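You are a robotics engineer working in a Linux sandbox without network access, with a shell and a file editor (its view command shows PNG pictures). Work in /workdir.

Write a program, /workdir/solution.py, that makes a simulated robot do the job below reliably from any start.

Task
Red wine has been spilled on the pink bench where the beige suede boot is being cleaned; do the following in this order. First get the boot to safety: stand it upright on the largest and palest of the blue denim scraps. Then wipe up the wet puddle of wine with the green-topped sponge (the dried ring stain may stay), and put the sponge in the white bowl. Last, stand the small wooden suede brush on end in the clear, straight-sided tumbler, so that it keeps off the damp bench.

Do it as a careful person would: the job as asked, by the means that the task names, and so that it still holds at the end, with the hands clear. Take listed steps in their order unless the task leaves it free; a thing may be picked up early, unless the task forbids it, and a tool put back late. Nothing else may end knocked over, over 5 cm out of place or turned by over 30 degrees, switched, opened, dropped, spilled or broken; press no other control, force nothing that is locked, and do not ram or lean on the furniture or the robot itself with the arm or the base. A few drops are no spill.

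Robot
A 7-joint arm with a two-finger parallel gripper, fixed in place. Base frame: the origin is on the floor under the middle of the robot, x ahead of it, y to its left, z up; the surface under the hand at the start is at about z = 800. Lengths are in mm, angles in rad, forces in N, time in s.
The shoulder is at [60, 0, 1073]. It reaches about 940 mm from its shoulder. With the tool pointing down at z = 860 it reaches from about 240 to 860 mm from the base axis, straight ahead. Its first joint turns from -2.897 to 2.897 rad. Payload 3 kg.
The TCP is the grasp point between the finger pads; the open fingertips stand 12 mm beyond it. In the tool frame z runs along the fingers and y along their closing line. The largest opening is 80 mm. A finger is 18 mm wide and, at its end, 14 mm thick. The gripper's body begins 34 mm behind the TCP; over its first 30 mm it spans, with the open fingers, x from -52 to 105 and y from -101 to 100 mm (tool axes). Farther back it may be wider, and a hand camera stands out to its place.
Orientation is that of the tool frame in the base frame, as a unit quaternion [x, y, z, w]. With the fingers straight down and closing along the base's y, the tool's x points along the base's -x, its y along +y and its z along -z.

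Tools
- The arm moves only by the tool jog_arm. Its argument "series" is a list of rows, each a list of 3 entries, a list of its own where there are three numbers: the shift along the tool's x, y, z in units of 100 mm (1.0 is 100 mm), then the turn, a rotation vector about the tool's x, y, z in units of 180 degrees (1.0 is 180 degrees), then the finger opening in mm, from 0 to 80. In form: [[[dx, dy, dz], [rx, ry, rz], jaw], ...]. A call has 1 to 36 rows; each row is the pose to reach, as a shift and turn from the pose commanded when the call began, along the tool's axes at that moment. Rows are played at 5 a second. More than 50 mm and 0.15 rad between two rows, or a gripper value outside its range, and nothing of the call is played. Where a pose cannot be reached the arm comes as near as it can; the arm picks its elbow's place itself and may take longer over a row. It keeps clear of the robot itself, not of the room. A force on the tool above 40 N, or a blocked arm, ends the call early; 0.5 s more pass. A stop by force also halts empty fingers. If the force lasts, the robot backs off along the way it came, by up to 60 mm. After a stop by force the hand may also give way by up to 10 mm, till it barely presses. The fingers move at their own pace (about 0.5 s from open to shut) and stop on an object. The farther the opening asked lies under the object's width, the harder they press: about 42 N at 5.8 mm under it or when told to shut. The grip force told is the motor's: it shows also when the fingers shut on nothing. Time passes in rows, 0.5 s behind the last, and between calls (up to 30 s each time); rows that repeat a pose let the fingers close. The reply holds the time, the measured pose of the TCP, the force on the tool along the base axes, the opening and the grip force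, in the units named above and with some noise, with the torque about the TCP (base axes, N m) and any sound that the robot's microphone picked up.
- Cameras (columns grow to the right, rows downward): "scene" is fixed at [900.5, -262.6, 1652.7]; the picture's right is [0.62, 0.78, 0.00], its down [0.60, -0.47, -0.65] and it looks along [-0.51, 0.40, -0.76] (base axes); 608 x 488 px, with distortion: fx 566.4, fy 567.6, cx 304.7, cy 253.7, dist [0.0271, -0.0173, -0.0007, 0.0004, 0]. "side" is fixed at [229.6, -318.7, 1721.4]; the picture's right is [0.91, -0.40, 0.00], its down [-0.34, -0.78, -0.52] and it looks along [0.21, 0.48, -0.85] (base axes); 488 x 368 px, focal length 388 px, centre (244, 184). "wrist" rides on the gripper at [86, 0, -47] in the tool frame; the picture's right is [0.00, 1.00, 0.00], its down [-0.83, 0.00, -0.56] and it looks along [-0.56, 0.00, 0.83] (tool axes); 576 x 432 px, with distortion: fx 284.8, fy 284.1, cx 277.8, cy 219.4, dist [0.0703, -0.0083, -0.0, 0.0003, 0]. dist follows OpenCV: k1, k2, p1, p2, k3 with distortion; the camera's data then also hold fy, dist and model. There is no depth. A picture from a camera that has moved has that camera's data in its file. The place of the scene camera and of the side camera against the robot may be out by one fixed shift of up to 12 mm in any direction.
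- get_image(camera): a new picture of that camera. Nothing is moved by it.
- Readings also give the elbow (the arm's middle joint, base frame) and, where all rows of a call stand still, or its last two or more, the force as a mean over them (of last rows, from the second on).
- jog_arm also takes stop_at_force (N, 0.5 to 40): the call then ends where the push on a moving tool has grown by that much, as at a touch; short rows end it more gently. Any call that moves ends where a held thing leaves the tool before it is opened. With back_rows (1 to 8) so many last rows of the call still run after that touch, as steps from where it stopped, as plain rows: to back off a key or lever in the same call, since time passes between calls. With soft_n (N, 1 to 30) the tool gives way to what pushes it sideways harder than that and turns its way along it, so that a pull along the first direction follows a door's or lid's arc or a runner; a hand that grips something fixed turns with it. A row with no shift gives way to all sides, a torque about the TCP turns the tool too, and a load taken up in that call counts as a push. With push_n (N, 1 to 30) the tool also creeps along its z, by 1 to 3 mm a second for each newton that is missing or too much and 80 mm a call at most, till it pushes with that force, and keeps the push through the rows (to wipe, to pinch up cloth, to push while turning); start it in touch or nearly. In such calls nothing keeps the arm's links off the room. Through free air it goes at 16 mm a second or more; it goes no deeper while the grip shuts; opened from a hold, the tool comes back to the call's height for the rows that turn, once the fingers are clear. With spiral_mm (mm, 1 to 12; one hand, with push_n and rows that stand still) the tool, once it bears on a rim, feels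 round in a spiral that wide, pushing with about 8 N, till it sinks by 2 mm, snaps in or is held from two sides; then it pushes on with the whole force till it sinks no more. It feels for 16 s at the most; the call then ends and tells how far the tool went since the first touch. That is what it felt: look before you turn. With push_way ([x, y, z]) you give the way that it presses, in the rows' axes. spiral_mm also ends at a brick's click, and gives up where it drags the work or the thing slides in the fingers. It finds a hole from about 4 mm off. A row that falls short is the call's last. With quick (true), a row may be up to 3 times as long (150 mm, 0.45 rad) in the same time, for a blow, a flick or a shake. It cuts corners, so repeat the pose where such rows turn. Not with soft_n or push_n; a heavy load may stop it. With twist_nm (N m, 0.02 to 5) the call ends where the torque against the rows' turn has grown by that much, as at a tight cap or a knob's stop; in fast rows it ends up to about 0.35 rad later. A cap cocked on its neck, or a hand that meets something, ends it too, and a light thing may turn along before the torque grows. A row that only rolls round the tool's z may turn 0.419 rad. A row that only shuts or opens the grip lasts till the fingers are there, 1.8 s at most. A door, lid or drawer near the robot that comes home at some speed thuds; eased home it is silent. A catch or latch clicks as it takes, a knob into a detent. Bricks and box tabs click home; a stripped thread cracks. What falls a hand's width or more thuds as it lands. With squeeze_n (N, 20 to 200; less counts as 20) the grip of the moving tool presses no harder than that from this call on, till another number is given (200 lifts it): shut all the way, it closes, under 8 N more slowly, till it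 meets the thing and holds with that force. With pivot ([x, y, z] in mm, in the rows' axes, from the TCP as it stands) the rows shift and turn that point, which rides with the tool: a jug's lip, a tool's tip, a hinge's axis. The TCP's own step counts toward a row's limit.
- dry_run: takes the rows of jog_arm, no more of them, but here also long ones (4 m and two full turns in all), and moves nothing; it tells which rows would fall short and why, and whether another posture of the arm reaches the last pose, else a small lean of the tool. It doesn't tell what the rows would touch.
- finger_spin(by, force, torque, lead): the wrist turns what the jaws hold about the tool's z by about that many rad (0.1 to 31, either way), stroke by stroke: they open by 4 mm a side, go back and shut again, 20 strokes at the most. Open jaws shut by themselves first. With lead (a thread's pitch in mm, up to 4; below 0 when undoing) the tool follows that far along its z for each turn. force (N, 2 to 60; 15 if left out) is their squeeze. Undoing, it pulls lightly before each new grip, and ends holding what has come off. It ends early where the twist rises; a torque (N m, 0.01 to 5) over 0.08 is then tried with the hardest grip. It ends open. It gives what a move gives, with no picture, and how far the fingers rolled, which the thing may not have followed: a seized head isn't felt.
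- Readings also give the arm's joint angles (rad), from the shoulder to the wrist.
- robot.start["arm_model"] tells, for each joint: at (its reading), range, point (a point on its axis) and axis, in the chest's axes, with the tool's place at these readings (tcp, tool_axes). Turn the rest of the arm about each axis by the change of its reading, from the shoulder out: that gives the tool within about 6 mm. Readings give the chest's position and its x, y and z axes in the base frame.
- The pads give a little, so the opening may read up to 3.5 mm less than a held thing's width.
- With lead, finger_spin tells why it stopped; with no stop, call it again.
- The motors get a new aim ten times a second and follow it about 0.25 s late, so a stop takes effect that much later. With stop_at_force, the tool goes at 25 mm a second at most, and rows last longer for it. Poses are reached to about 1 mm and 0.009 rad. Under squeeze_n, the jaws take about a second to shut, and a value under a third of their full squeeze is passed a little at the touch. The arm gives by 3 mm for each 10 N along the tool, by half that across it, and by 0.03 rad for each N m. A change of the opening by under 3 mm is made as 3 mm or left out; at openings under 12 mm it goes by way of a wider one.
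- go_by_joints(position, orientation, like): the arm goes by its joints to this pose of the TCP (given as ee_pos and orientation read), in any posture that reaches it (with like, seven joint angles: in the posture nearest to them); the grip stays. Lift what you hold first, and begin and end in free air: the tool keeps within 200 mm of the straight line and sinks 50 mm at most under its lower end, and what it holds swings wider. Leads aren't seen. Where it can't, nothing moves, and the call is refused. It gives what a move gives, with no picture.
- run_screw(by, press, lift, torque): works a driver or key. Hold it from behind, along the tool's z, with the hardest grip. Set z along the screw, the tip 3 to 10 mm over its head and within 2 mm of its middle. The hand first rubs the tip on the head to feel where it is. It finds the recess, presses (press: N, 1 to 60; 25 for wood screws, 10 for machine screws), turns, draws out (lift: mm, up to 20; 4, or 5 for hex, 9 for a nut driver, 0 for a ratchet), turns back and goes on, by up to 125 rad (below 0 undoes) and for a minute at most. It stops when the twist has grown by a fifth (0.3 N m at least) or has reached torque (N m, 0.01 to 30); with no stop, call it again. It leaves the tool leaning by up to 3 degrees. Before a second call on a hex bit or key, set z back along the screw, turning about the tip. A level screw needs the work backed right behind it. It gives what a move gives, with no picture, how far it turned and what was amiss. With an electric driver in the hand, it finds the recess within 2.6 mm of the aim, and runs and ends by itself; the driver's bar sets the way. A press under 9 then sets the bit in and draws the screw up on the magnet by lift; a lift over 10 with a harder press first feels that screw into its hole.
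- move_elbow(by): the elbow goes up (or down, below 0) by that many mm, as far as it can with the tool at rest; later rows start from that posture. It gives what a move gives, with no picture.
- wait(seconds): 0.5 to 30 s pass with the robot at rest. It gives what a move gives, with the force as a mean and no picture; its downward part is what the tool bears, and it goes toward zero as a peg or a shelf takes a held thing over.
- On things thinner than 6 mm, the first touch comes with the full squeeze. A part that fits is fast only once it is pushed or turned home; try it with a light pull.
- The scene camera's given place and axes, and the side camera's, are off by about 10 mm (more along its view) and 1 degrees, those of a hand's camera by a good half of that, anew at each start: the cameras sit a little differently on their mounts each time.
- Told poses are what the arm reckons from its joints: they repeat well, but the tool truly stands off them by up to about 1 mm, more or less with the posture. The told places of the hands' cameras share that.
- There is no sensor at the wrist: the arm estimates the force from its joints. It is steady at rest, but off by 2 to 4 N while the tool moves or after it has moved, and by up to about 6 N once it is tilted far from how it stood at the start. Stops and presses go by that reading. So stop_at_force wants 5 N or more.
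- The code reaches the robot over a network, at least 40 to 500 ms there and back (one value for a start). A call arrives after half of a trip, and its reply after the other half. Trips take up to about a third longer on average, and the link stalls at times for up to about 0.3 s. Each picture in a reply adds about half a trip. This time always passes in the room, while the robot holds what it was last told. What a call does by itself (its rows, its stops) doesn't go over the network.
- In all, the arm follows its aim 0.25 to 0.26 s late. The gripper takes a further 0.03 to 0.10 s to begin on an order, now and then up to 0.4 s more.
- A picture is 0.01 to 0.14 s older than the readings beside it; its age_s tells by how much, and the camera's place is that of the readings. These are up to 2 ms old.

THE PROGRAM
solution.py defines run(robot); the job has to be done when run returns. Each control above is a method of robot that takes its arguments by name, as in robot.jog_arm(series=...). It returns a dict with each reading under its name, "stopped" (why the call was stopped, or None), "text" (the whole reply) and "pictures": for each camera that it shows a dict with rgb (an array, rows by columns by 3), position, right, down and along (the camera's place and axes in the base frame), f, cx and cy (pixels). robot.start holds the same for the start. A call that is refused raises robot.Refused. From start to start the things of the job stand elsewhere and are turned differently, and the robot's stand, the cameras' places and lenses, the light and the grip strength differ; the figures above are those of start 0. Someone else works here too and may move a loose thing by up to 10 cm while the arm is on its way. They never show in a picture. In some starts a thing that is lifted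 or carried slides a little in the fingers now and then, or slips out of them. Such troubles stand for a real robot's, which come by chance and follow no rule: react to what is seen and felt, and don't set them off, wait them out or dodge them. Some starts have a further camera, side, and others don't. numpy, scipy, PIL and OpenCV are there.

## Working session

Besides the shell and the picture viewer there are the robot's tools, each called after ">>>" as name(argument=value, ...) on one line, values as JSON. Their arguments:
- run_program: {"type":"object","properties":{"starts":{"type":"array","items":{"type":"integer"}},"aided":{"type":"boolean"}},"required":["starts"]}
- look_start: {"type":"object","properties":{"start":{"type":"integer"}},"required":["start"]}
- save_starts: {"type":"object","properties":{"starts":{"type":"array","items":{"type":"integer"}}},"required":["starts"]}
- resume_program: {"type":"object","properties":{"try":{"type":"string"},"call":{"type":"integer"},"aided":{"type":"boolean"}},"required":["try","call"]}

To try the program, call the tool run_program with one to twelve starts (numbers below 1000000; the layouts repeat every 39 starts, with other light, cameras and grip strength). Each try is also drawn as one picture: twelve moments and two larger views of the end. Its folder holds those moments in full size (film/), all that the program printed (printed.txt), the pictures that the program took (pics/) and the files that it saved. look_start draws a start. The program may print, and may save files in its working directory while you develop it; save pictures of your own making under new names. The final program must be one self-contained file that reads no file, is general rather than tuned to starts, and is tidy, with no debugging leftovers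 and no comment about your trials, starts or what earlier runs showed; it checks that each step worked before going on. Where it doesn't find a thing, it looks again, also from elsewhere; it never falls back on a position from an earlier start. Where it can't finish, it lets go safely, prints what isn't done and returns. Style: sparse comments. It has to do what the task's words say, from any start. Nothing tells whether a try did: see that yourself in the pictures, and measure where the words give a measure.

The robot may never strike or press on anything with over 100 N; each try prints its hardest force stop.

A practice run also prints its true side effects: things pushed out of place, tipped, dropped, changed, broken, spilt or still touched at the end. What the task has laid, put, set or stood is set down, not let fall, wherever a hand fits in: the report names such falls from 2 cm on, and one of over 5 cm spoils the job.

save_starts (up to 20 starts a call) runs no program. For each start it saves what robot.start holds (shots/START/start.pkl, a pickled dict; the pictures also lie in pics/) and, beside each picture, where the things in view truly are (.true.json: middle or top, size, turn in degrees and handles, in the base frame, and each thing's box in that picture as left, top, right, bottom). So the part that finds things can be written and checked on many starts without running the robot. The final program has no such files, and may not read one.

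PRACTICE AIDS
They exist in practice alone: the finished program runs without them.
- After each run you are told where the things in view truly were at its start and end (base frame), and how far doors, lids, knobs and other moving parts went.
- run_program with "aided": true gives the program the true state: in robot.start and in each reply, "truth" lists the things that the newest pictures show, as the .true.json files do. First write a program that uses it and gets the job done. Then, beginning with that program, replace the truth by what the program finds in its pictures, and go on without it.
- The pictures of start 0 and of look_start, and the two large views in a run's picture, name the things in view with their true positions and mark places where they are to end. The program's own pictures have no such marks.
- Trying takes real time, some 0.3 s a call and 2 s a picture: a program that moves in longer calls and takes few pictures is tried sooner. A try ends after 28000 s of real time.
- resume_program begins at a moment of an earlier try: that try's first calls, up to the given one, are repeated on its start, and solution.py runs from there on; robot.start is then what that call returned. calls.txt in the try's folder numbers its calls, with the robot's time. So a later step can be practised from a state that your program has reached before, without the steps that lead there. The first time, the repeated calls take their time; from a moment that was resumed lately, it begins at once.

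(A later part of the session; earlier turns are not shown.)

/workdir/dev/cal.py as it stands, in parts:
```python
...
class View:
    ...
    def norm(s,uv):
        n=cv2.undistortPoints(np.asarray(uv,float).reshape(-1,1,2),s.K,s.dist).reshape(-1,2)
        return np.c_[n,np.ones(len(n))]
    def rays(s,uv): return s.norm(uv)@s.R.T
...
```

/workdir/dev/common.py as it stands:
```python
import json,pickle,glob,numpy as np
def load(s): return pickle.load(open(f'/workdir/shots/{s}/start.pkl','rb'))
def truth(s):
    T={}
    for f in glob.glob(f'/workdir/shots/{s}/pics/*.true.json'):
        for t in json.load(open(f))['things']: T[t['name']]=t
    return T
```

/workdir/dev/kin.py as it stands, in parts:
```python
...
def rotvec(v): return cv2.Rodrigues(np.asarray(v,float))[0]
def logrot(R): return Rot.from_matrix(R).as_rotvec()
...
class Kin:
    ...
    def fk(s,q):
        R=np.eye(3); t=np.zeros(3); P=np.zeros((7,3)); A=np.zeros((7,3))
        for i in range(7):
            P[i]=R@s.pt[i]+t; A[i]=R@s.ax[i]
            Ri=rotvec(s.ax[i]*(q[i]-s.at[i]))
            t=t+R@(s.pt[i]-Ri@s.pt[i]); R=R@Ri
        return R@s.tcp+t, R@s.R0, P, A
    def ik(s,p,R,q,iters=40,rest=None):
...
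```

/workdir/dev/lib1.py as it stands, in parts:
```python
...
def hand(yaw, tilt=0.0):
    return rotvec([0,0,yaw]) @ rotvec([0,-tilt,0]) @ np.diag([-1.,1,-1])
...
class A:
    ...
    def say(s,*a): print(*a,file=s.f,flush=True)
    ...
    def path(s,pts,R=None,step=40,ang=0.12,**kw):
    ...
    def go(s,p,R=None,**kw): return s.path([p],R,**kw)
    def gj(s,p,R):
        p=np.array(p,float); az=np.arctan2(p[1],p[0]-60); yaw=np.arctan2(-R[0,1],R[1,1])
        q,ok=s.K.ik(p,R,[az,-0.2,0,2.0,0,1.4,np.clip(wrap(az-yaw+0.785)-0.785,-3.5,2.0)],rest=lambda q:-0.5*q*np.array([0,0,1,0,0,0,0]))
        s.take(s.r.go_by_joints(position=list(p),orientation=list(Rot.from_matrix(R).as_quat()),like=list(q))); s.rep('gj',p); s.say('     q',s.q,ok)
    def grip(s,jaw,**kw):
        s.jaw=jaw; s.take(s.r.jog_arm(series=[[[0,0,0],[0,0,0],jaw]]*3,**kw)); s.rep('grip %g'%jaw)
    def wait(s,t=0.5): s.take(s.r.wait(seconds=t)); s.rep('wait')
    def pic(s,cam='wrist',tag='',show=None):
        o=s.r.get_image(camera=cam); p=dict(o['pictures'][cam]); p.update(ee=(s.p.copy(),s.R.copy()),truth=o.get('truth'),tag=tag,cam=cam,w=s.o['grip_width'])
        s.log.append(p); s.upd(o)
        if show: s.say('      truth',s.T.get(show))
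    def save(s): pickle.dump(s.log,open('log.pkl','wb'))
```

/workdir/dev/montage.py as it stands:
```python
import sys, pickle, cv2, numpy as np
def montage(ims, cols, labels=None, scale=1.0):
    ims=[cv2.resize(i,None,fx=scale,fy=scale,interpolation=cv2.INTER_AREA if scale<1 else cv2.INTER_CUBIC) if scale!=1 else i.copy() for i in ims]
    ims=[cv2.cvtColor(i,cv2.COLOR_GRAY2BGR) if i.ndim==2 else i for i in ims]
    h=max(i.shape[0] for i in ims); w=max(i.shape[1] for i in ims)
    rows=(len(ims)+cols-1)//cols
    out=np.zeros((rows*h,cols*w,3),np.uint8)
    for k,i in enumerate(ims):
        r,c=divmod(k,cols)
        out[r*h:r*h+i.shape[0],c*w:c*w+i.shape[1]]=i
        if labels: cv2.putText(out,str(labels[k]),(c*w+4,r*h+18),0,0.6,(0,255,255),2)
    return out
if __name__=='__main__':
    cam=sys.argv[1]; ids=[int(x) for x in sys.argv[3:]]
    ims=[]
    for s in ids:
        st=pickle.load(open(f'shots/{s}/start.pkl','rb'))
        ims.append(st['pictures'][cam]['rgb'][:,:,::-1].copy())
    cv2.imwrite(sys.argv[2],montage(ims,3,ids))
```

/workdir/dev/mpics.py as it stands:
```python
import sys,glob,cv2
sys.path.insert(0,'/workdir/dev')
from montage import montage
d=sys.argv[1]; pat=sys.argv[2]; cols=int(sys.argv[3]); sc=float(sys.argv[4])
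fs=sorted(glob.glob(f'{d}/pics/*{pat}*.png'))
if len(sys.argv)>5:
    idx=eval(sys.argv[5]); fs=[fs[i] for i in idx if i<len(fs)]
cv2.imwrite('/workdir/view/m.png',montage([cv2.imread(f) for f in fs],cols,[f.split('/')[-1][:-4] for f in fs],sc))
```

View /workdir/view/m.png

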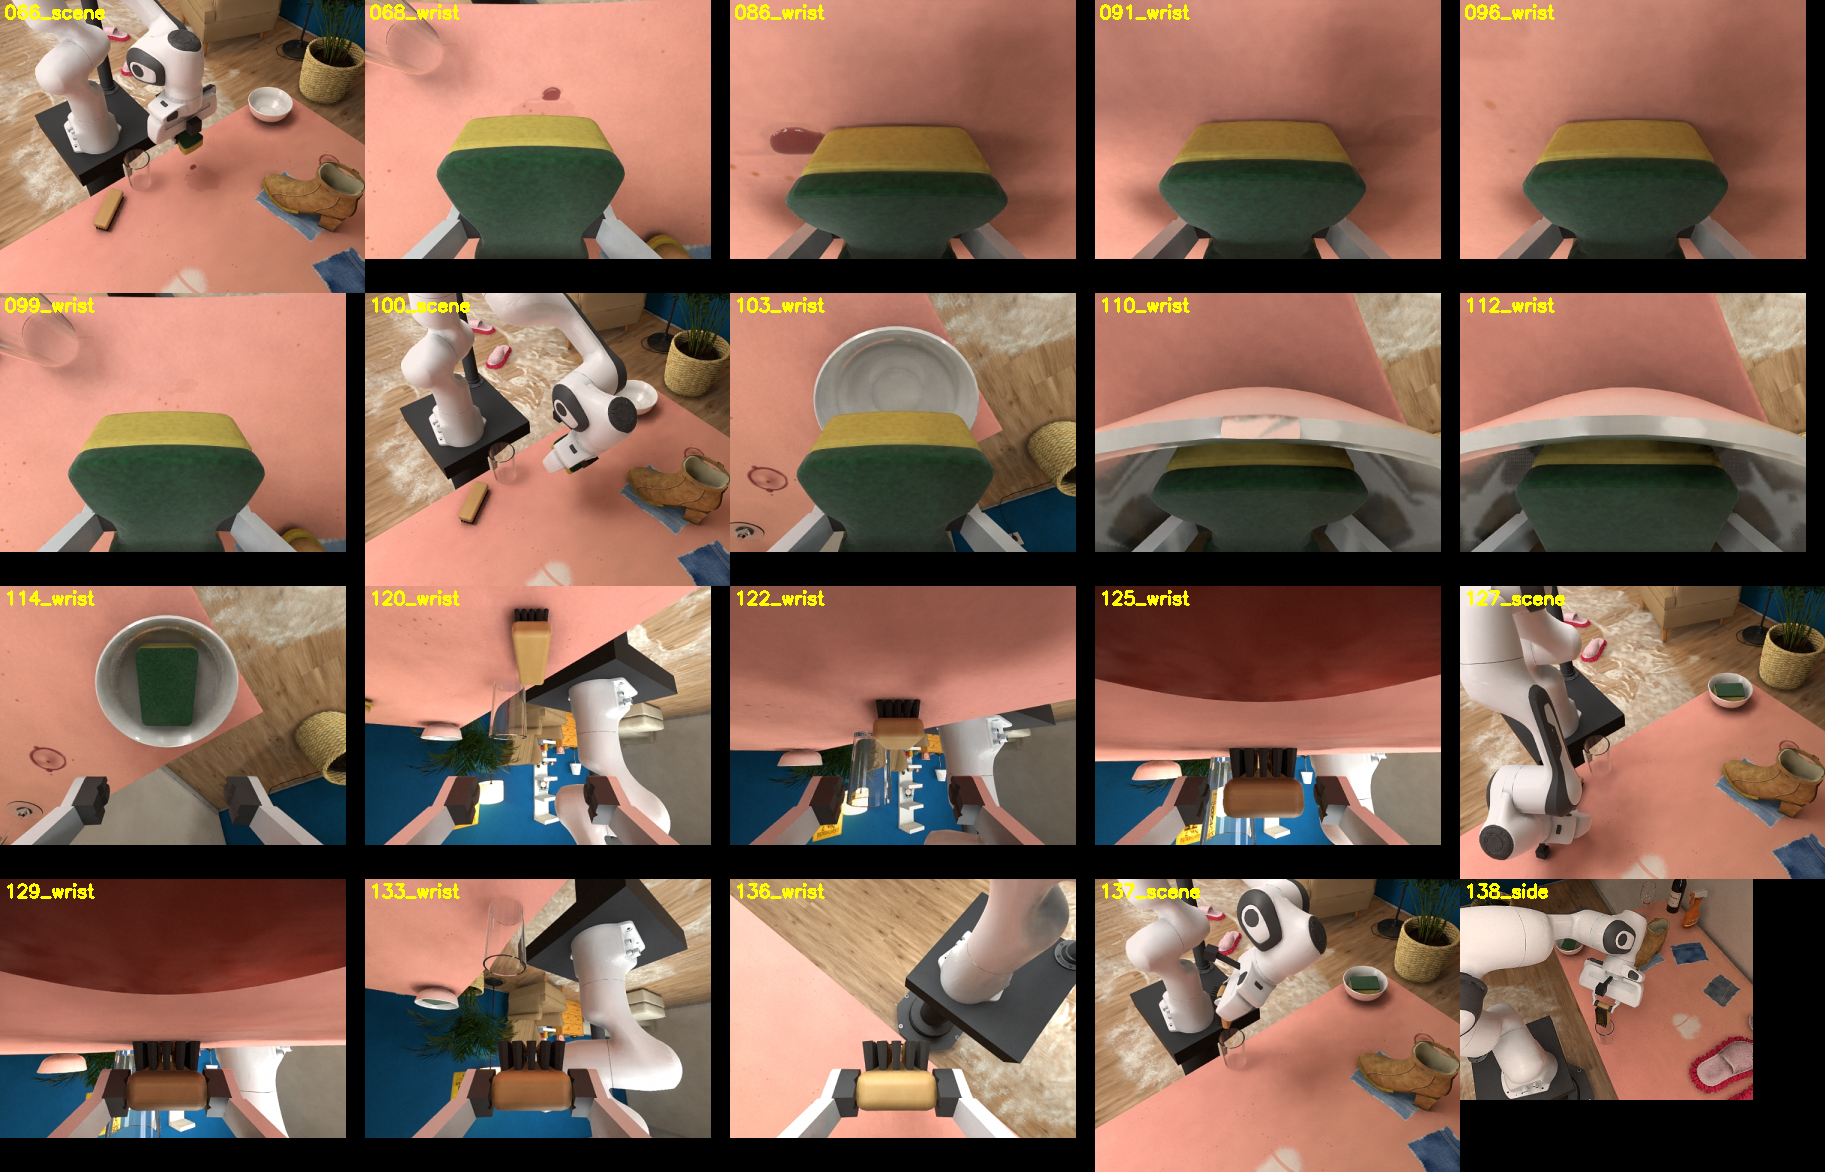

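```bash
cd /workdir; python3 - <<'E'
import cv2,sys,numpy as np
sys.path.insert(0,'dev')
from montage import montage
d='runs/006_start0/pics/'
ims=[]
for f,box in (('068_wrist',(90,210,200,400)),('099_wrist',(90,210,200,400)),('066_scene',(240,340,260,420)),('137_scene',(240,340,260,420))):
    im=cv2.imread(d+f+'.png')[box[0]:box[1],box[2]:box[3]]
    F=np.log(cv2.GaussianBlur(im,(0,0),1).astype(np.float32)+4); a=F[...,2]-F[...,1]; a-=np.median(a)
    ims+=[cv2.resize(im,(440,270),interpolation=cv2.INTER_CUBIC),cv2.resize(cv2.applyColorMap(np.clip(a*600+100,0,255).astype(np.uint8),cv2.COLORMAP_JET),(440,270))]
cv2.imwrite('view/m.png',montage(ims,4))
E
```

```text
(no output)
```

View /workdir/view/m.png

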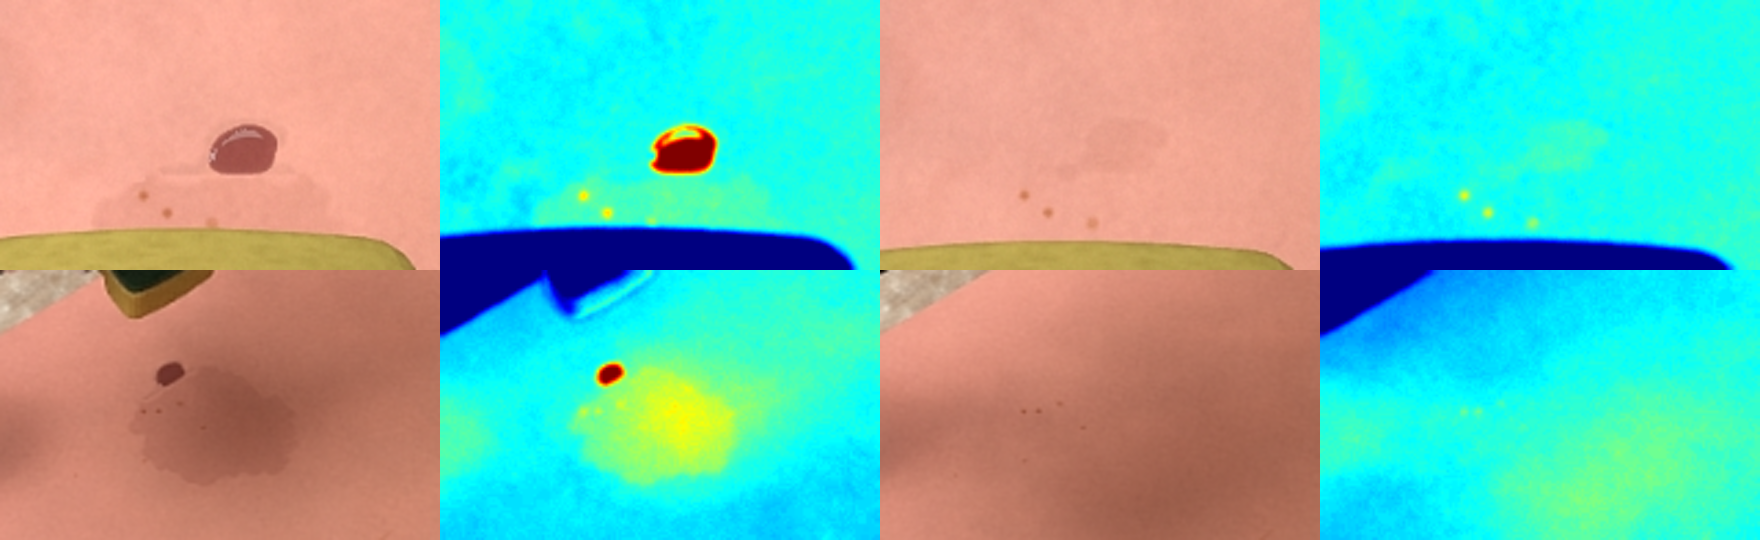

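```bash
cd /workdir; cat dev/lib1.py > solution.py; cat >> solution.py <<'E'
def run(robot):
    a=A(robot); T=a.T; U=np.array([0,0,1.]); a.grip(62)
    yaw=np.radians(126); ex=np.array([np.cos(yaw),np.sin(yaw),0]); th=np.radians(40)
    g=np.array([382,-128,825.])-51*ex; R=hand(yaw+np.pi,-th)
    a.go([450,0,1200],hand(-0.5,-0.3))
    a.gj(g+200*U-60*ex,R); a.pic(); a.go(g-110*R[:,2]); a.pic(); a.go(g-45*R[:,2]); a.pic(); a.go(g,step=10,stop_at_force=8); a.wait(); a.pic(show='suede brush'); a.pic('scene')
    a.grip(0); a.pic(show='suede brush'); a.go(g-50*ex+40*U); a.go(g-50*ex+250*U); a.wait(); a.pic(show='suede brush')
    R2=hand(np.radians(-100),np.pi/2-th); t=np.array([349,-5,0.])
    B=R.T@(np.array([382,-128,816.5])-g)
    c=lambda z: t+z*U-R2@B
    a.gj(c(1060),R2); a.pic(show='suede brush'); a.pic('scene'); a.pic('side')
    a.go(c(985)); a.pic(show='suede brush'); a.go(c(950),step=10); a.pic()
    a.go(c(890),step=10); a.wait(); a.pic(show='suede brush'); a.go(c(860),step=2,stop_at_force=6); a.wait(); a.pic(show='suede brush'); a.pic('scene')
    a.go(a.p+2*U); a.grip(56); a.pic(show='suede brush'); a.go(a.p+40*U-20*R2[:,2],step=10); a.go(a.p+100*U); a.pic(show='suede brush'); a.pic('scene')
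    a.grip(80)
    s=T['sponge']; c=np.array(s['corners'])[:,:2]; e=c[2]-c[1]; yaw=np.arctan2(e[1],e[0])
    g=np.array([*s['centre'][:2],822.]); R=hand(yaw)
    a.gj(g+250*U,R); a.go(g+40*U); a.go(g,step=10); a.wait()
    for w in (40,40,32,32,24,24): a.grip(w)
    a.pic(show='sponge')
    a.go(g+60*U); a.wait(); a.pic(show='sponge')
    a.go([460,240,840],hand(0))
    for z in (824,822,820,818,816,814):
        a.go([460,240,z]); a.wait()
    a.pic(show='sponge'); a.go([460,240,817]); a.go([460,60,817],step=10); a.pic(show='sponge'); a.go([460,200,817],step=10); a.go([460,130,930]);  a.pic(show='sponge'); a.go([540,130,930],hand(0,-0.4)); a.pic()
    a.save()
E
```

```text
(no output)
```

>>> run_program(starts=[0], aided=true)

```text
start 0: the program crashed; ended at 24 s after 19 calls; force stops 0; side effects: suede brush is still touched; sponge was laid on the spill, not wiped over it; picture: runs/007_start0/film.png
truly, at the start (base frame, mm): suede boot middle [676.0, -34.0, 894.0], turned -176.0 degrees; pale denim scrap middle [692.0, 303.0, 801.0], its own corners [[605.0, 216.0, 801.0], [791.0, 236.0, 802.0], [778.0, 384.0, 801.0], [592.0, 364.0, 801.0]], 100% lying open; sponge middle [456.0, 326.0, 816.0]; white bowl middle [381.0, 511.0, 831.0], turned 94.0 degrees; suede brush middle [382.0, -128.0, 816.0], turned 126.0 degrees; tumbler middle [349.0, -5.0, 855.0], turned 108.0 degrees
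truly, at the end (base frame, mm): suede boot middle [676.0, -34.0, 894.0], turned -176.0 degrees; pale denim scrap middle [692.0, 303.0, 801.0], its own corners [[605.0, 216.0, 801.0], [791.0, 236.0, 802.0], [778.0, 384.0, 801.0], [592.0, 364.0, 801.0]], 100% lying open; sponge middle [456.0, 326.0, 816.0]; white bowl middle [381.0, 511.0, 831.0], turned 94.0 degrees; suede brush middle [410.0, -169.0, 1067.0], turned 126.0 degrees; tumbler middle [349.0, -5.0, 855.0], turned 108.0 degrees; left-foot mop slipper middle [735.0, -295.0, 843.0], turned 2.0 degrees
Traceback (most recent call last):
  File "solution.py", line 79, in run
    a.gj(c(1060),R2); a.pic(show='suede brush'); a.pic('scene'); a.pic('side')
    ~~~~^^^^^^^^^^^^
  File "solution.py", line 60, in gj
    s.take(s.r.go_by_joints(position=list(p),orientation=list(Rot.from_matrix(R).as_quat()),like=list(q))); s.rep('gj',p); s.say('     q',s.q,ok)
           ~~~~~~~~~~~~~~~~^^^^^^^^^^^^^^^^^^^^^^^^^^^^^^^^^^^^^^^^^^^^^^^^^^^^^^^^^^^^^^^^^^^^^^^^^^^^^^
Refused: it found no way there; nothing moved
```

```bash
cd /workdir; d=$(ls -d runs/* | tail -1); echo $d; cut -c1-230 $d/trace.txt | sed 's/mean force.*//; s/T \[[^]]*\]//; s/.size.: [^]]*\]//; s/the force on the tool.*//' | grep -v " go \[460 240" | cut -c1-170; python3 dev/mpics.py $d "" 5 0.6 "[3,4,5,6,7,9,10,13,14,15,16,17,18,19,20,21,23,24,25,26]"
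```

```text
runs/007_start0
  1.3 grip 62  [408.8, 169.7, 1216.9] F [0.0, -0.1, 0.1]  w 61.9 0.0  
  3.8 go [ 450    0 1200] [451.0, 1.0, 1200.0] F [-1.9, -0.5, 4.3]  w 61.9 0.0 
  6.0 gj [ 447 -218 1025] [447.2, -217.3, 1024.6] F [-2.5, -0.9, 2.0]  w 61.9 0.1 
     q [-0.604  0.155 -0.01   1.979  0.215  1.681  0.278] True
  8.6 go [ 454 -226  909] [453.9, -227.6, 909.8] F [-1.2, 0.9, 3.4]  w 61.9 0.0 
 10.2 go [ 429 -193  859] [428.9, -192.6, 859.5] F [-3.2, -1.0, 2.1]  w 61.9 0.1 
 13.1 go [ 412 -169  825] [411.6, -169.6, 825.3] F [-2.2, -1.1, 3.8]  w 61.9 0.1 
 14.4 wait  [411.9, -169.6, 825.7] F [-2.1, -0.5, 3.3]  w 61.9 0.0  
      truth {'name': 'suede brush', 'centre': [382.0, -128.0, 816.0], , 'yaw': 126.0, 'tilt': 0, 'foot_top_z': [800.0, 833.0]}
 16.8 grip 0  [411.9, -169.6, 825.7] F [-2.1, -0.8, 3.3]  w 40.0 41.6  
      truth {'name': 'suede brush', 'centre': [382.0, -128.0, 817.0], , 'yaw': 126.0, 'tilt': 0, 'foot_top_z': [800.0, 833.0]}
 19.1 go [ 441 -210  865] [442.4, -208.7, 863.6] F [-2.2, -0.1, 2.3]  w 40.0 42.2 
 21.9 go [ 441 -210 1075] [440.3, -210.3, 1075.7] F [-2.2, 0.4, 1.6]  w 40.0 41.8 
 23.2 wait  [440.3, -210.2, 1075.7] F [-2.2, 0.5, 1.6]  w 40.0 42.0  
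      truth {'name': 'suede brush', 'centre': [410.0, -169.0, 1067.0], , 'yaw': 126.0, 'tilt': 0, 'foot_top_z': [1050.0, 1083.0]}
```

View /workdir/view/m.png

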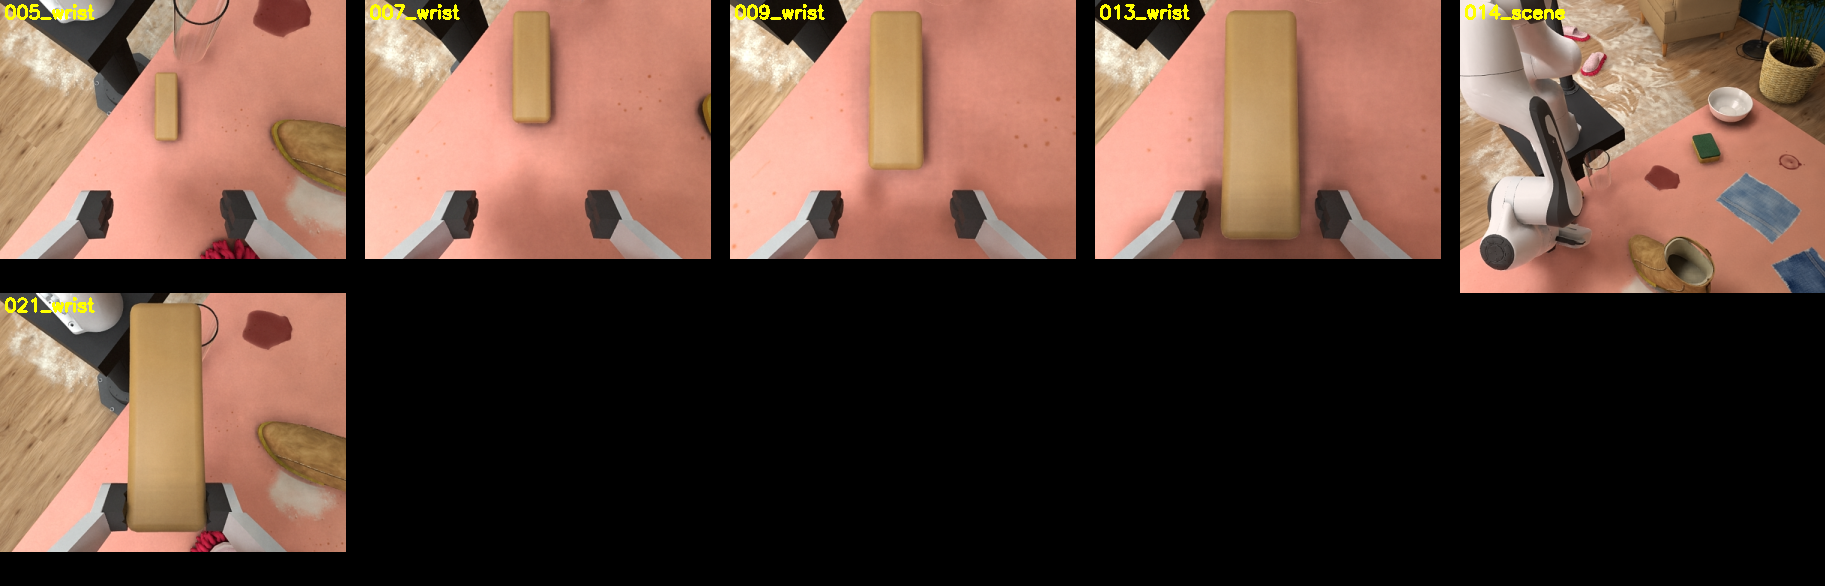

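```bash
cd /workdir; cat dev/lib1.py > solution.py; cat >> solution.py <<'E'
def run(robot):
    a=A(robot); T=a.T; U=np.array([0,0,1.]); a.jaw=0; a.pic('scene')
    yaw=np.radians(126); ex=np.array([np.cos(yaw),np.sin(yaw),0]); th=np.radians(40)
    g=np.array([382,-128,825.])-51*ex; R=hand(yaw+np.pi,-th)
    R2=hand(np.radians(-100),np.pi/2-th); t=np.array([349,-5,0.])
    B=R.T@(np.array([382,-128,816.5])-g)
    c=lambda z: t+z*U-R2@B
    a.go(c(1020),R2); a.say(a.q); a.pic(show='suede brush'); a.pic('scene')
    a.go(c(985)); a.pic(show='suede brush'); a.go(c(950),step=10); a.pic()
    a.go(c(890),step=10); a.wait(); a.pic(show='suede brush'); a.go(c(860),step=2,stop_at_force=6); a.wait(); a.pic(show='suede brush'); a.pic('scene')
    a.go(a.p+2*U); a.grip(56); a.pic(show='suede brush'); a.go(a.p+40*U-20*R2[:,2],step=10); a.go(a.p+100*U); a.pic(show='suede brush'); a.pic('scene')
    a.grip(80)
    s=T['sponge']; c=np.array(s['corners'])[:,:2]; e=c[2]-c[1]; yaw=np.arctan2(e[1],e[0])
    g=np.array([*s['centre'][:2],822.]); R=hand(yaw)
    a.go(g+250*U,R); a.go(g+40*U); a.go(g,step=10); a.wait()
    for w in (40,40,32,32,24,24): a.grip(w)
    a.pic(show='sponge')
    a.go(g+60*U); a.wait(); a.pic(show='sponge')
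    a.go([460,240,840],hand(0))
    for z in (824,822,820,818,816,814):
        a.go([460,240,z]); a.wait()
    a.pic(show='sponge'); a.go([460,240,817]); a.go([460,110,817],step=10); a.pic(show='sponge'); a.go([460,200,817],step=10); a.go([460,130,930]);  a.pic(show='sponge'); a.go([540,130,930],hand(0,-0.4)); a.pic()
    a.save()
E
```

```text
(no output)
```

>>> resume_program(try="runs/007_start0", call=18, aided=true)

```text
start 0: the program ran to its end; ended at 97 s after 59 calls; force stops 0; side effects: sponge is still touched; picture: runs/008_start0/film.png
truly, at the start (base frame, mm): suede boot middle [676.0, -34.0, 894.0], turned -176.0 degrees; pale denim scrap middle [692.0, 303.0, 801.0], its own corners [[605.0, 216.0, 801.0], [791.0, 236.0, 802.0], [778.0, 384.0, 801.0], [592.0, 364.0, 801.0]], 100% lying open; sponge middle [456.0, 326.0, 816.0]; white bowl middle [381.0, 511.0, 831.0], turned 94.0 degrees; suede brush middle [382.0, -128.0, 816.0], turned 126.0 degrees; tumbler middle [349.0, -5.0, 855.0], turned 108.0 degrees
truly, at the end (base frame, mm): suede boot middle [676.0, -34.0, 894.0], turned -176.0 degrees; pale denim scrap middle [692.0, 303.0, 801.0], its own corners [[605.0, 216.0, 801.0], [791.0, 236.0, 802.0], [778.0, 384.0, 801.0], [592.0, 364.0, 801.0]], 100% lying open; sponge middle [538.0, 130.0, 924.0]; white bowl middle [381.0, 511.0, 831.0], turned 94.0 degrees; suede brush middle [347.0, -11.0, 869.0], turned 81.0 degrees; tumbler middle [349.0, -5.0, 855.0], turned 108.0 degrees; dark denim scrap middle [923.0, 232.0, 801.0], its own corners [[824.0, 189.0, 801.0], [986.0, 148.0, 801.0], [1021.0, 272.0, 801.0], [858.0, 312.0, 801.0]], 100% lying open; grey denim scrap middle [932.0, -16.0, 801.0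], its own corners [[878.0, -98.0, 806.0], [1018.0, -51.0, 801.0], [986.0, 62.0, 801.0], [845.0, 15.0, 801.0]], 100% lying open
```

```bash
cd /workdir; d=$(ls -d runs/* | tail -1); echo $d; cut -c1-230 $d/trace.txt | sed 's/mean force.*//; s/T \[[^]]*\]//; s/.size.: [^]]*\]//; s/the force on the tool.*//' | grep -v " go \[460 240" | cut -c1-170; python3 dev/mpics.py $d "" 5 0.6 "[-16,-15,-14,-13,-12,-11,-10,-9,-8,-7,-6,-4,-3,-2,-1]"
```

```text
runs/008_start0
 28.9 go [ 350    3 1071] [350.2, 2.8, 1069.7] F [-0.1, -2.7, 1.5]  w 40.0 42.6 
[-0.894 -1.515  1.218  2.697  0.393  1.405  1.292]
      truth {'name': 'suede brush', 'centre': [348.0, -6.0, 1019.0], , 'yaw': 179.0, 'tilt': 90, 'foot_top_z': [958.0, 1079.0]}
 30.6 go [ 350    3 1036] [350.8, 3.2, 1036.5] F [0.2, -0.4, 1.8]  w 40.0 42.5 
      truth {'name': 'suede brush', 'centre': [349.0, -6.0, 985.0], , 'yaw': -119.0, 'tilt': 90, 'foot_top_z': [925.0, 1045.0]}
 32.6 go [ 350    3 1001] [350.9, 4.3, 1000.8] F [1.2, 1.3, 2.6]  w 40.0 42.0 
 34.6 go [350   3 941] [350.3, 3.3, 968.9] F [1.2, -0.6, 2.9]  w 40.0 42.5  out of reach, approached as far as the arm can=row 4 (row 4: the arm would meet the robot's bo
 35.9 wait  [350.3, 3.3, 969.0] F [1.2, -0.5, 3.0]  w 40.0 42.3  
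      truth {'name': 'suede brush', 'centre': [349.0, -6.0, 918.0], , 'yaw': -119.0, 'tilt': 90, 'foot_top_z': [858.0, 978.0]}
 38.5 go [350   3 911] [350.7, 3.4, 958.8] F [1.9, 0.2, 3.4]  w 40.0 42.1  out of reach, approached as far as the arm can=row 7 (row 7: the arm would meet the robot's bod
 39.8 wait  [350.7, 3.4, 958.8] F [1.8, 0.3, 3.4]  w 40.0 42.2  
      truth {'name': 'suede brush', 'centre': [349.0, -6.0, 907.0], , 'yaw': -117.0, 'tilt': 90, 'foot_top_z': [847.0, 967.0]}
 41.7 go [351   3 961] [350.9, 3.4, 960.6] F [0.7, 0.2, 2.6]  w 40.0 42.0 
 43.3 grip 56  [350.9, 3.4, 960.6] F [0.5, 0.1, 3.1]  w 55.9 0.1  
      truth {'name': 'suede brush', 'centre': [347.0, -11.0, 869.0], , 'yaw': 81.0, 'tilt': 85, 'foot_top_z': [808.0, 930.0]}
 45.7 go [ 354   18 1013] [353.2, 18.7, 1013.8] F [0.7, -0.1, 2.2]  w 55.9 0.2 
 47.1 go [ 353   19 1114] [352.9, 19.2, 1113.3] F [-0.4, 0.4, 3.0]  w 55.9 0.0 
      truth {'name': 'suede brush', 'centre': [347.0, -11.0, 869.0], , 'yaw': 81.0, 'tilt': 85, 'foot_top_z': [808.0, 930.0]}
 49.5 grip 80  [353.0, 19.3, 1113.2] F [-0.3, 0.5, 3.0]  w 80.1 0.0  
 53.0 go [ 456  326 1072] [456.3, 325.9, 1072.5] F [-0.4, -0.3, 2.9]  w 80.1 0.1 
 55.0 go [456 326 862] [455.2, 325.7, 861.5] F [-1.9, -1.5, 3.2]  w 80.1 0.0 
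 56.5 go [456 326 822] [455.7, 325.7, 821.9] F [-0.4, 0.8, 3.6]  w 80.1 0.0 
 57.8 wait  [455.7, 325.8, 821.9] F [-0.5, 0.8, 3.9]  w 80.1 0.0  
 59.1 grip 40  [455.8, 325.8, 822.4] F [-0.6, 0.9, 4.2]  w 41.6 6.2 stopped in row 3: the held thing left the tool; the commanded pose is now the measured one 
 60.5 grip 40  [456.0, 325.9, 822.6] F [-0.6, 0.8, 4.3]  w 40.0 7.5  
 61.8 grip 32  [456.0, 325.8, 822.9] F [-0.5, 1.0, 4.2]  w 34.1 9.2 stopped in row 3: the held thing left the tool; the commanded pose is now the measured one 
 63.1 grip 32  [456.0, 325.9, 823.0] F [-0.5, 0.9, 4.3]  w 33.3 9.3  
 64.5 grip 24  [456.1, 325.7, 823.5] F [-0.6, 0.9, 4.5]  w 26.3 14.6  
 65.9 grip 24  [456.1, 325.7, 823.5] F [-0.5, 0.8, 4.5]  w 26.3 14.4  
      truth {'name': 'sponge', 'centre': [456.0, 326.0, 817.0], 'corners': [[434.0, 372.0, 804.0], [406.0, 316.0, 804.0], [478.0, 280.0, 804.0], [506.0, 335.0, 804.0]], '
 67.5 go [456 326 882] [455.4, 325.3, 881.6] F [0.7, -0.2, 2.4]  w 26.3 14.5 
 68.8 wait  [455.6, 325.4, 881.1] F [0.7, -0.4, 2.7]  w 26.3 14.4  
      truth {'name': 'sponge', 'centre': [456.0, 325.0, 874.0], 'corners': [[434.0, 372.0, 861.0], [406.0, 315.0, 861.0], [477.0, 279.0, 861.0], [506.0, 336.0, 861.0]], '
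 73.1 wait  [460.8, 239.6, 823.6] F [-0.6, -2.1, 2.7]  w 26.3 14.9  
 75.3 wait  [459.6, 240.6, 822.5] F [0.8, -2.6, 3.1]  w 26.3 14.3  
 77.6 wait  [460.4, 240.2, 820.5] F [-0.7, -0.9, 5.9]  w 26.5 15.0  
 79.9 wait  [459.9, 239.9, 819.9] F [-0.5, -0.1, 8.7]  w 26.5 15.6  
 82.2 wait  [460.3, 239.8, 818.1] F [-1.2, 0.2, 14.3]  w 26.8 17.0  
 84.9 wait  [460.4, 240.1, 817.2] F [-2.3, -0.8, 21.0]  w 26.5 19.5  
      truth {'name': 'sponge', 'centre': [460.0, 240.0, 816.0], 'corners': [[501.0, 271.0, 803.0], [419.0, 271.0, 803.0], [419.0, 210.0, 803.0], [501.0, 209.0, 803.0]], '
 89.9 go [460 110 817] [459.4, 115.4, 815.6] F [-0.4, 12.9, 22.7]  w 26.5 19.4 
      truth {'name': 'sponge', 'centre': [460.0, 117.0, 816.0], 'corners': [[501.0, 148.0, 804.0], [419.0, 148.0, 805.0], [420.0, 85.0, 828.0], [500.0, 85.0, 828.0]], 'to
 92.9 go [460 200 817] [460.5, 189.9, 814.3] F [-0.1, -10.3, 18.2]  w 26.3 18.2 
 94.5 go [460 130 930] [459.5, 133.2, 924.0] F [-1.4, -0.9, 0.0]  w 26.3 15.2 
      truth {'name': 'sponge', 'centre': [460.0, 134.0, 918.0], 'corners': [[500.0, 165.0, 930.0], [419.0, 165.0, 930.0], [420.0, 102.0, 906.0], [500.0, 102.0, 905.0]], '
 96.5 go [540 130 930] [540.3, 129.4, 930.6] F [-1.4, -1.7, 3.6]  w 26.3 14.7 
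```

View /workdir/view/m.png

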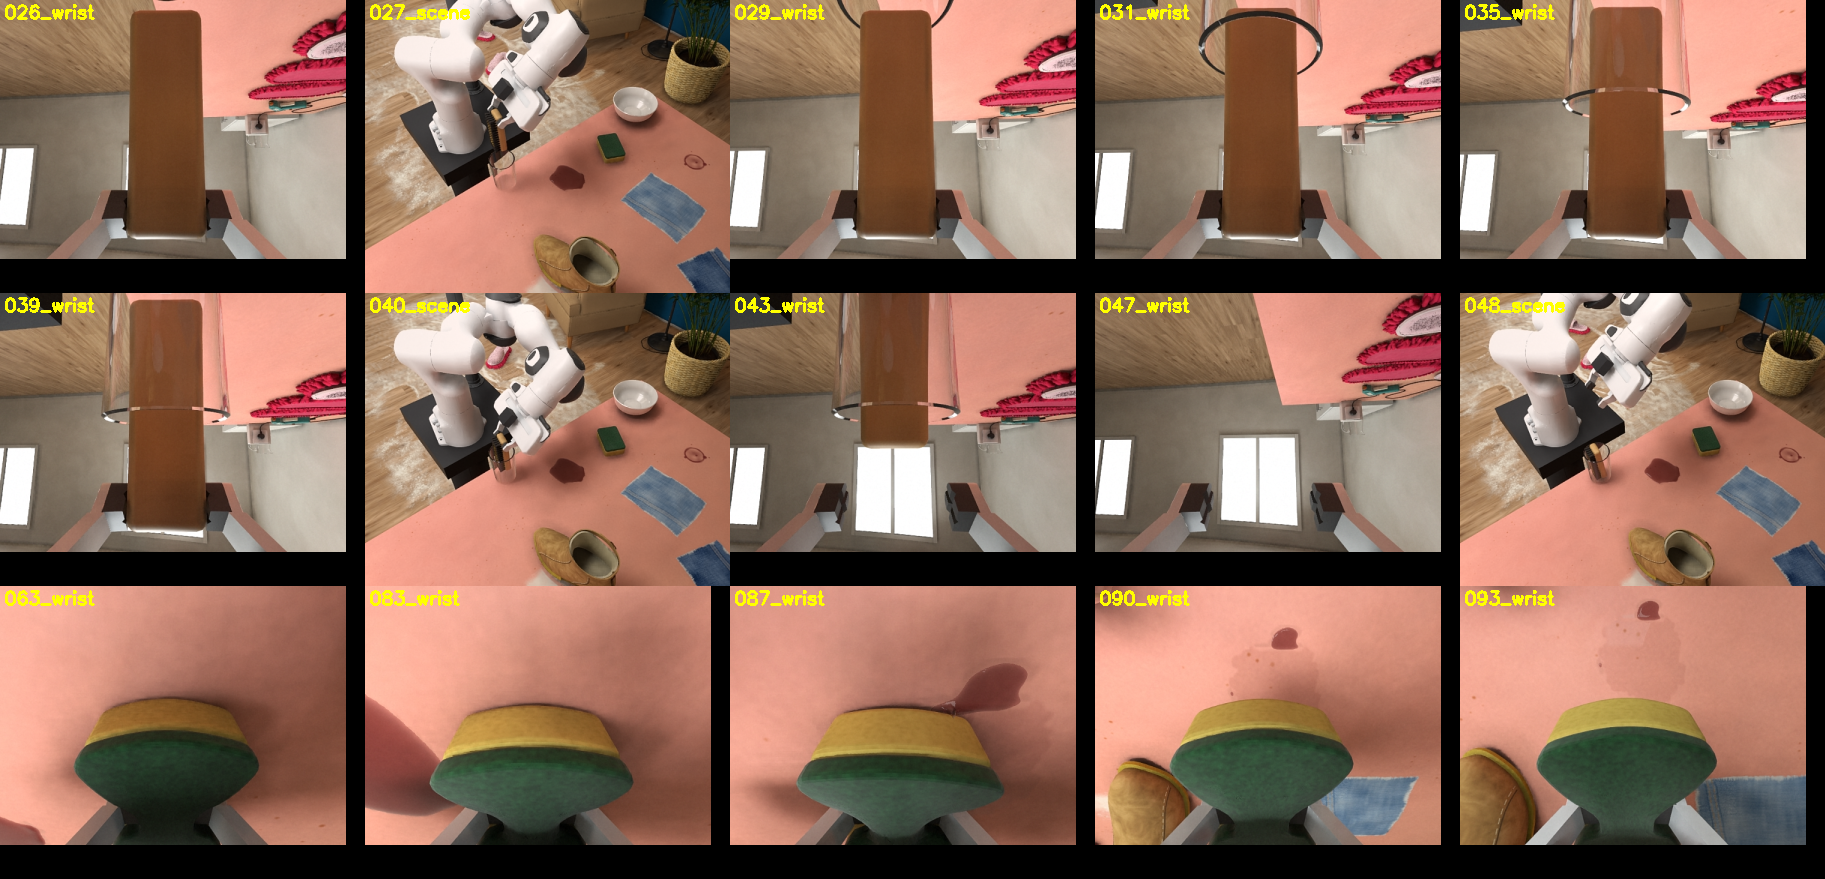

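```bash
cd /workdir/dev; grep -h "out of reach" ../runs/008_start0/trace.txt | cut -c100-500; cat > t1.py <<'E'
from kin import *
from common import *
np.set_printoptions(precision=3,suppress=True,linewidth=200)
K=Kin(load(0))
def track(q,tg,n=25,rest=None):
    p0,R0,_,_=K.fk(q); w=logrot(R0.T@tg[1])
    for k in range(1,n+1):
        q,ok=K.ik(p0+(np.array(tg[0])-p0)*k/n,R0@rotvec(w*k/n),q)
    return q,ok
q=np.array(load(0)['joint angles'])
for tg,real in [(([616,-34,1150],hand(0)),[0.187,-0.016,-0.244,1.881,-0.005,1.276,-0.056]),(([634.2,-77,1100],hand(.8)),[0.127,0.077,-0.269,1.902,0.023,1.161,-0.948]),(([676,-94,1100],hand(1.57)),[0.052,0.215,-0.225,1.721,0.054,1.213,-1.761]),(([634.2,9,1100],hand(-.8)),[0.262,0.063,-0.251,1.916,0.012,1.164,0.812])]:
    print(track(q,tg),np.array(real)); q=np.array(real)
q=np.array([-0.604,0.155,-0.01,1.979,0.215,1.681,0.278]); R=hand(np.radians(306),-np.radians(40))
for p in ([412,-169,825],[441,-210,1075]): q,ok=track(q,(p,R))
q,ok=track(q,([350,3,1071],hand(np.radians(-100),np.radians(50)))); print(q,ok,'real [-0.894 -1.515  1.218  2.697  0.393  1.405  1.292]')
q=np.array([-0.894,-1.515,1.218,2.697,0.393,1.405,1.292]); q,ok=track(q,([350,3,965],hand(np.radians(-100),np.radians(50)))); print(q,K.fk(q)[2])
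t=time.time()
for i in range(1000): K.fk(q)
print(time.time()-t)
# pole
from cal import *
A=[];B=[]
for s,uv in [(2,(822,187)),(6,(1420-1216,707-488)),(7,(492,1248-976)),(3,(1710-1216,253)),(1,(478,227))]:
    v=View(load(s)['pictures']['scene']); uv=(uv[0]%608,uv[1]); d=v.rays([uv])[0]; d/=np.linalg.norm(d); M=np.eye(3)-np.outer(d,d); A.append(M); B.append(M@v.pos)
print('pole foot',np.linalg.lstsq(np.vstack(A),np.concatenate(B),rcond=None)[0])
E
python3 t1.py
```

```text
 of reach, approached as far as the arm can=row 4 (row 4: the arm would meet the robot's body; short by 7.0 mm and 0.0 rad)
 of reach, approached as far as the arm can=row 7 (row 7: the arm would meet the robot's body; short by 4.0 mm and 0.0 rad)
(array([ 0.2  , -0.016, -0.259,  1.882, -0.004,  1.274, -0.058]), True) [ 0.187 -0.016 -0.244  1.881 -0.005  1.276 -0.056]
(array([ 0.134,  0.077, -0.275,  1.899,  0.023,  1.168, -0.949]), True) [ 0.127  0.077 -0.269  1.902  0.023  1.161 -0.948]
(array([ 0.062,  0.216, -0.234,  1.719,  0.053,  1.213, -1.756]), True) [ 0.052  0.215 -0.225  1.721  0.054  1.213 -1.761]
(array([ 0.287,  0.061, -0.277,  1.919,  0.018,  1.163,  0.802]), True) [ 0.262  0.063 -0.251  1.916  0.012  1.164  0.812]
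[-0.541 -0.899  0.927  2.709 -0.169  1.334  1.866] True real [-0.894 -1.515  1.218  2.697  0.393  1.405  1.292]
[-0.855 -1.462  1.513  2.778  0.614  1.277  1.427] [[  59.9     -0.1   1072.9  ]
 [  59.9     -0.1   1072.9  ]
 [-146.248  236.914 1107.222]
 [ -83.792  290.556 1112.003]
 [ 293.147  182.339 1088.453]
 [ 293.147  182.339 1088.453]
 [ 363.235   78.441 1029.291]]
0.10292363166809082
pole foot [-176.479  162.028  723.998]
```

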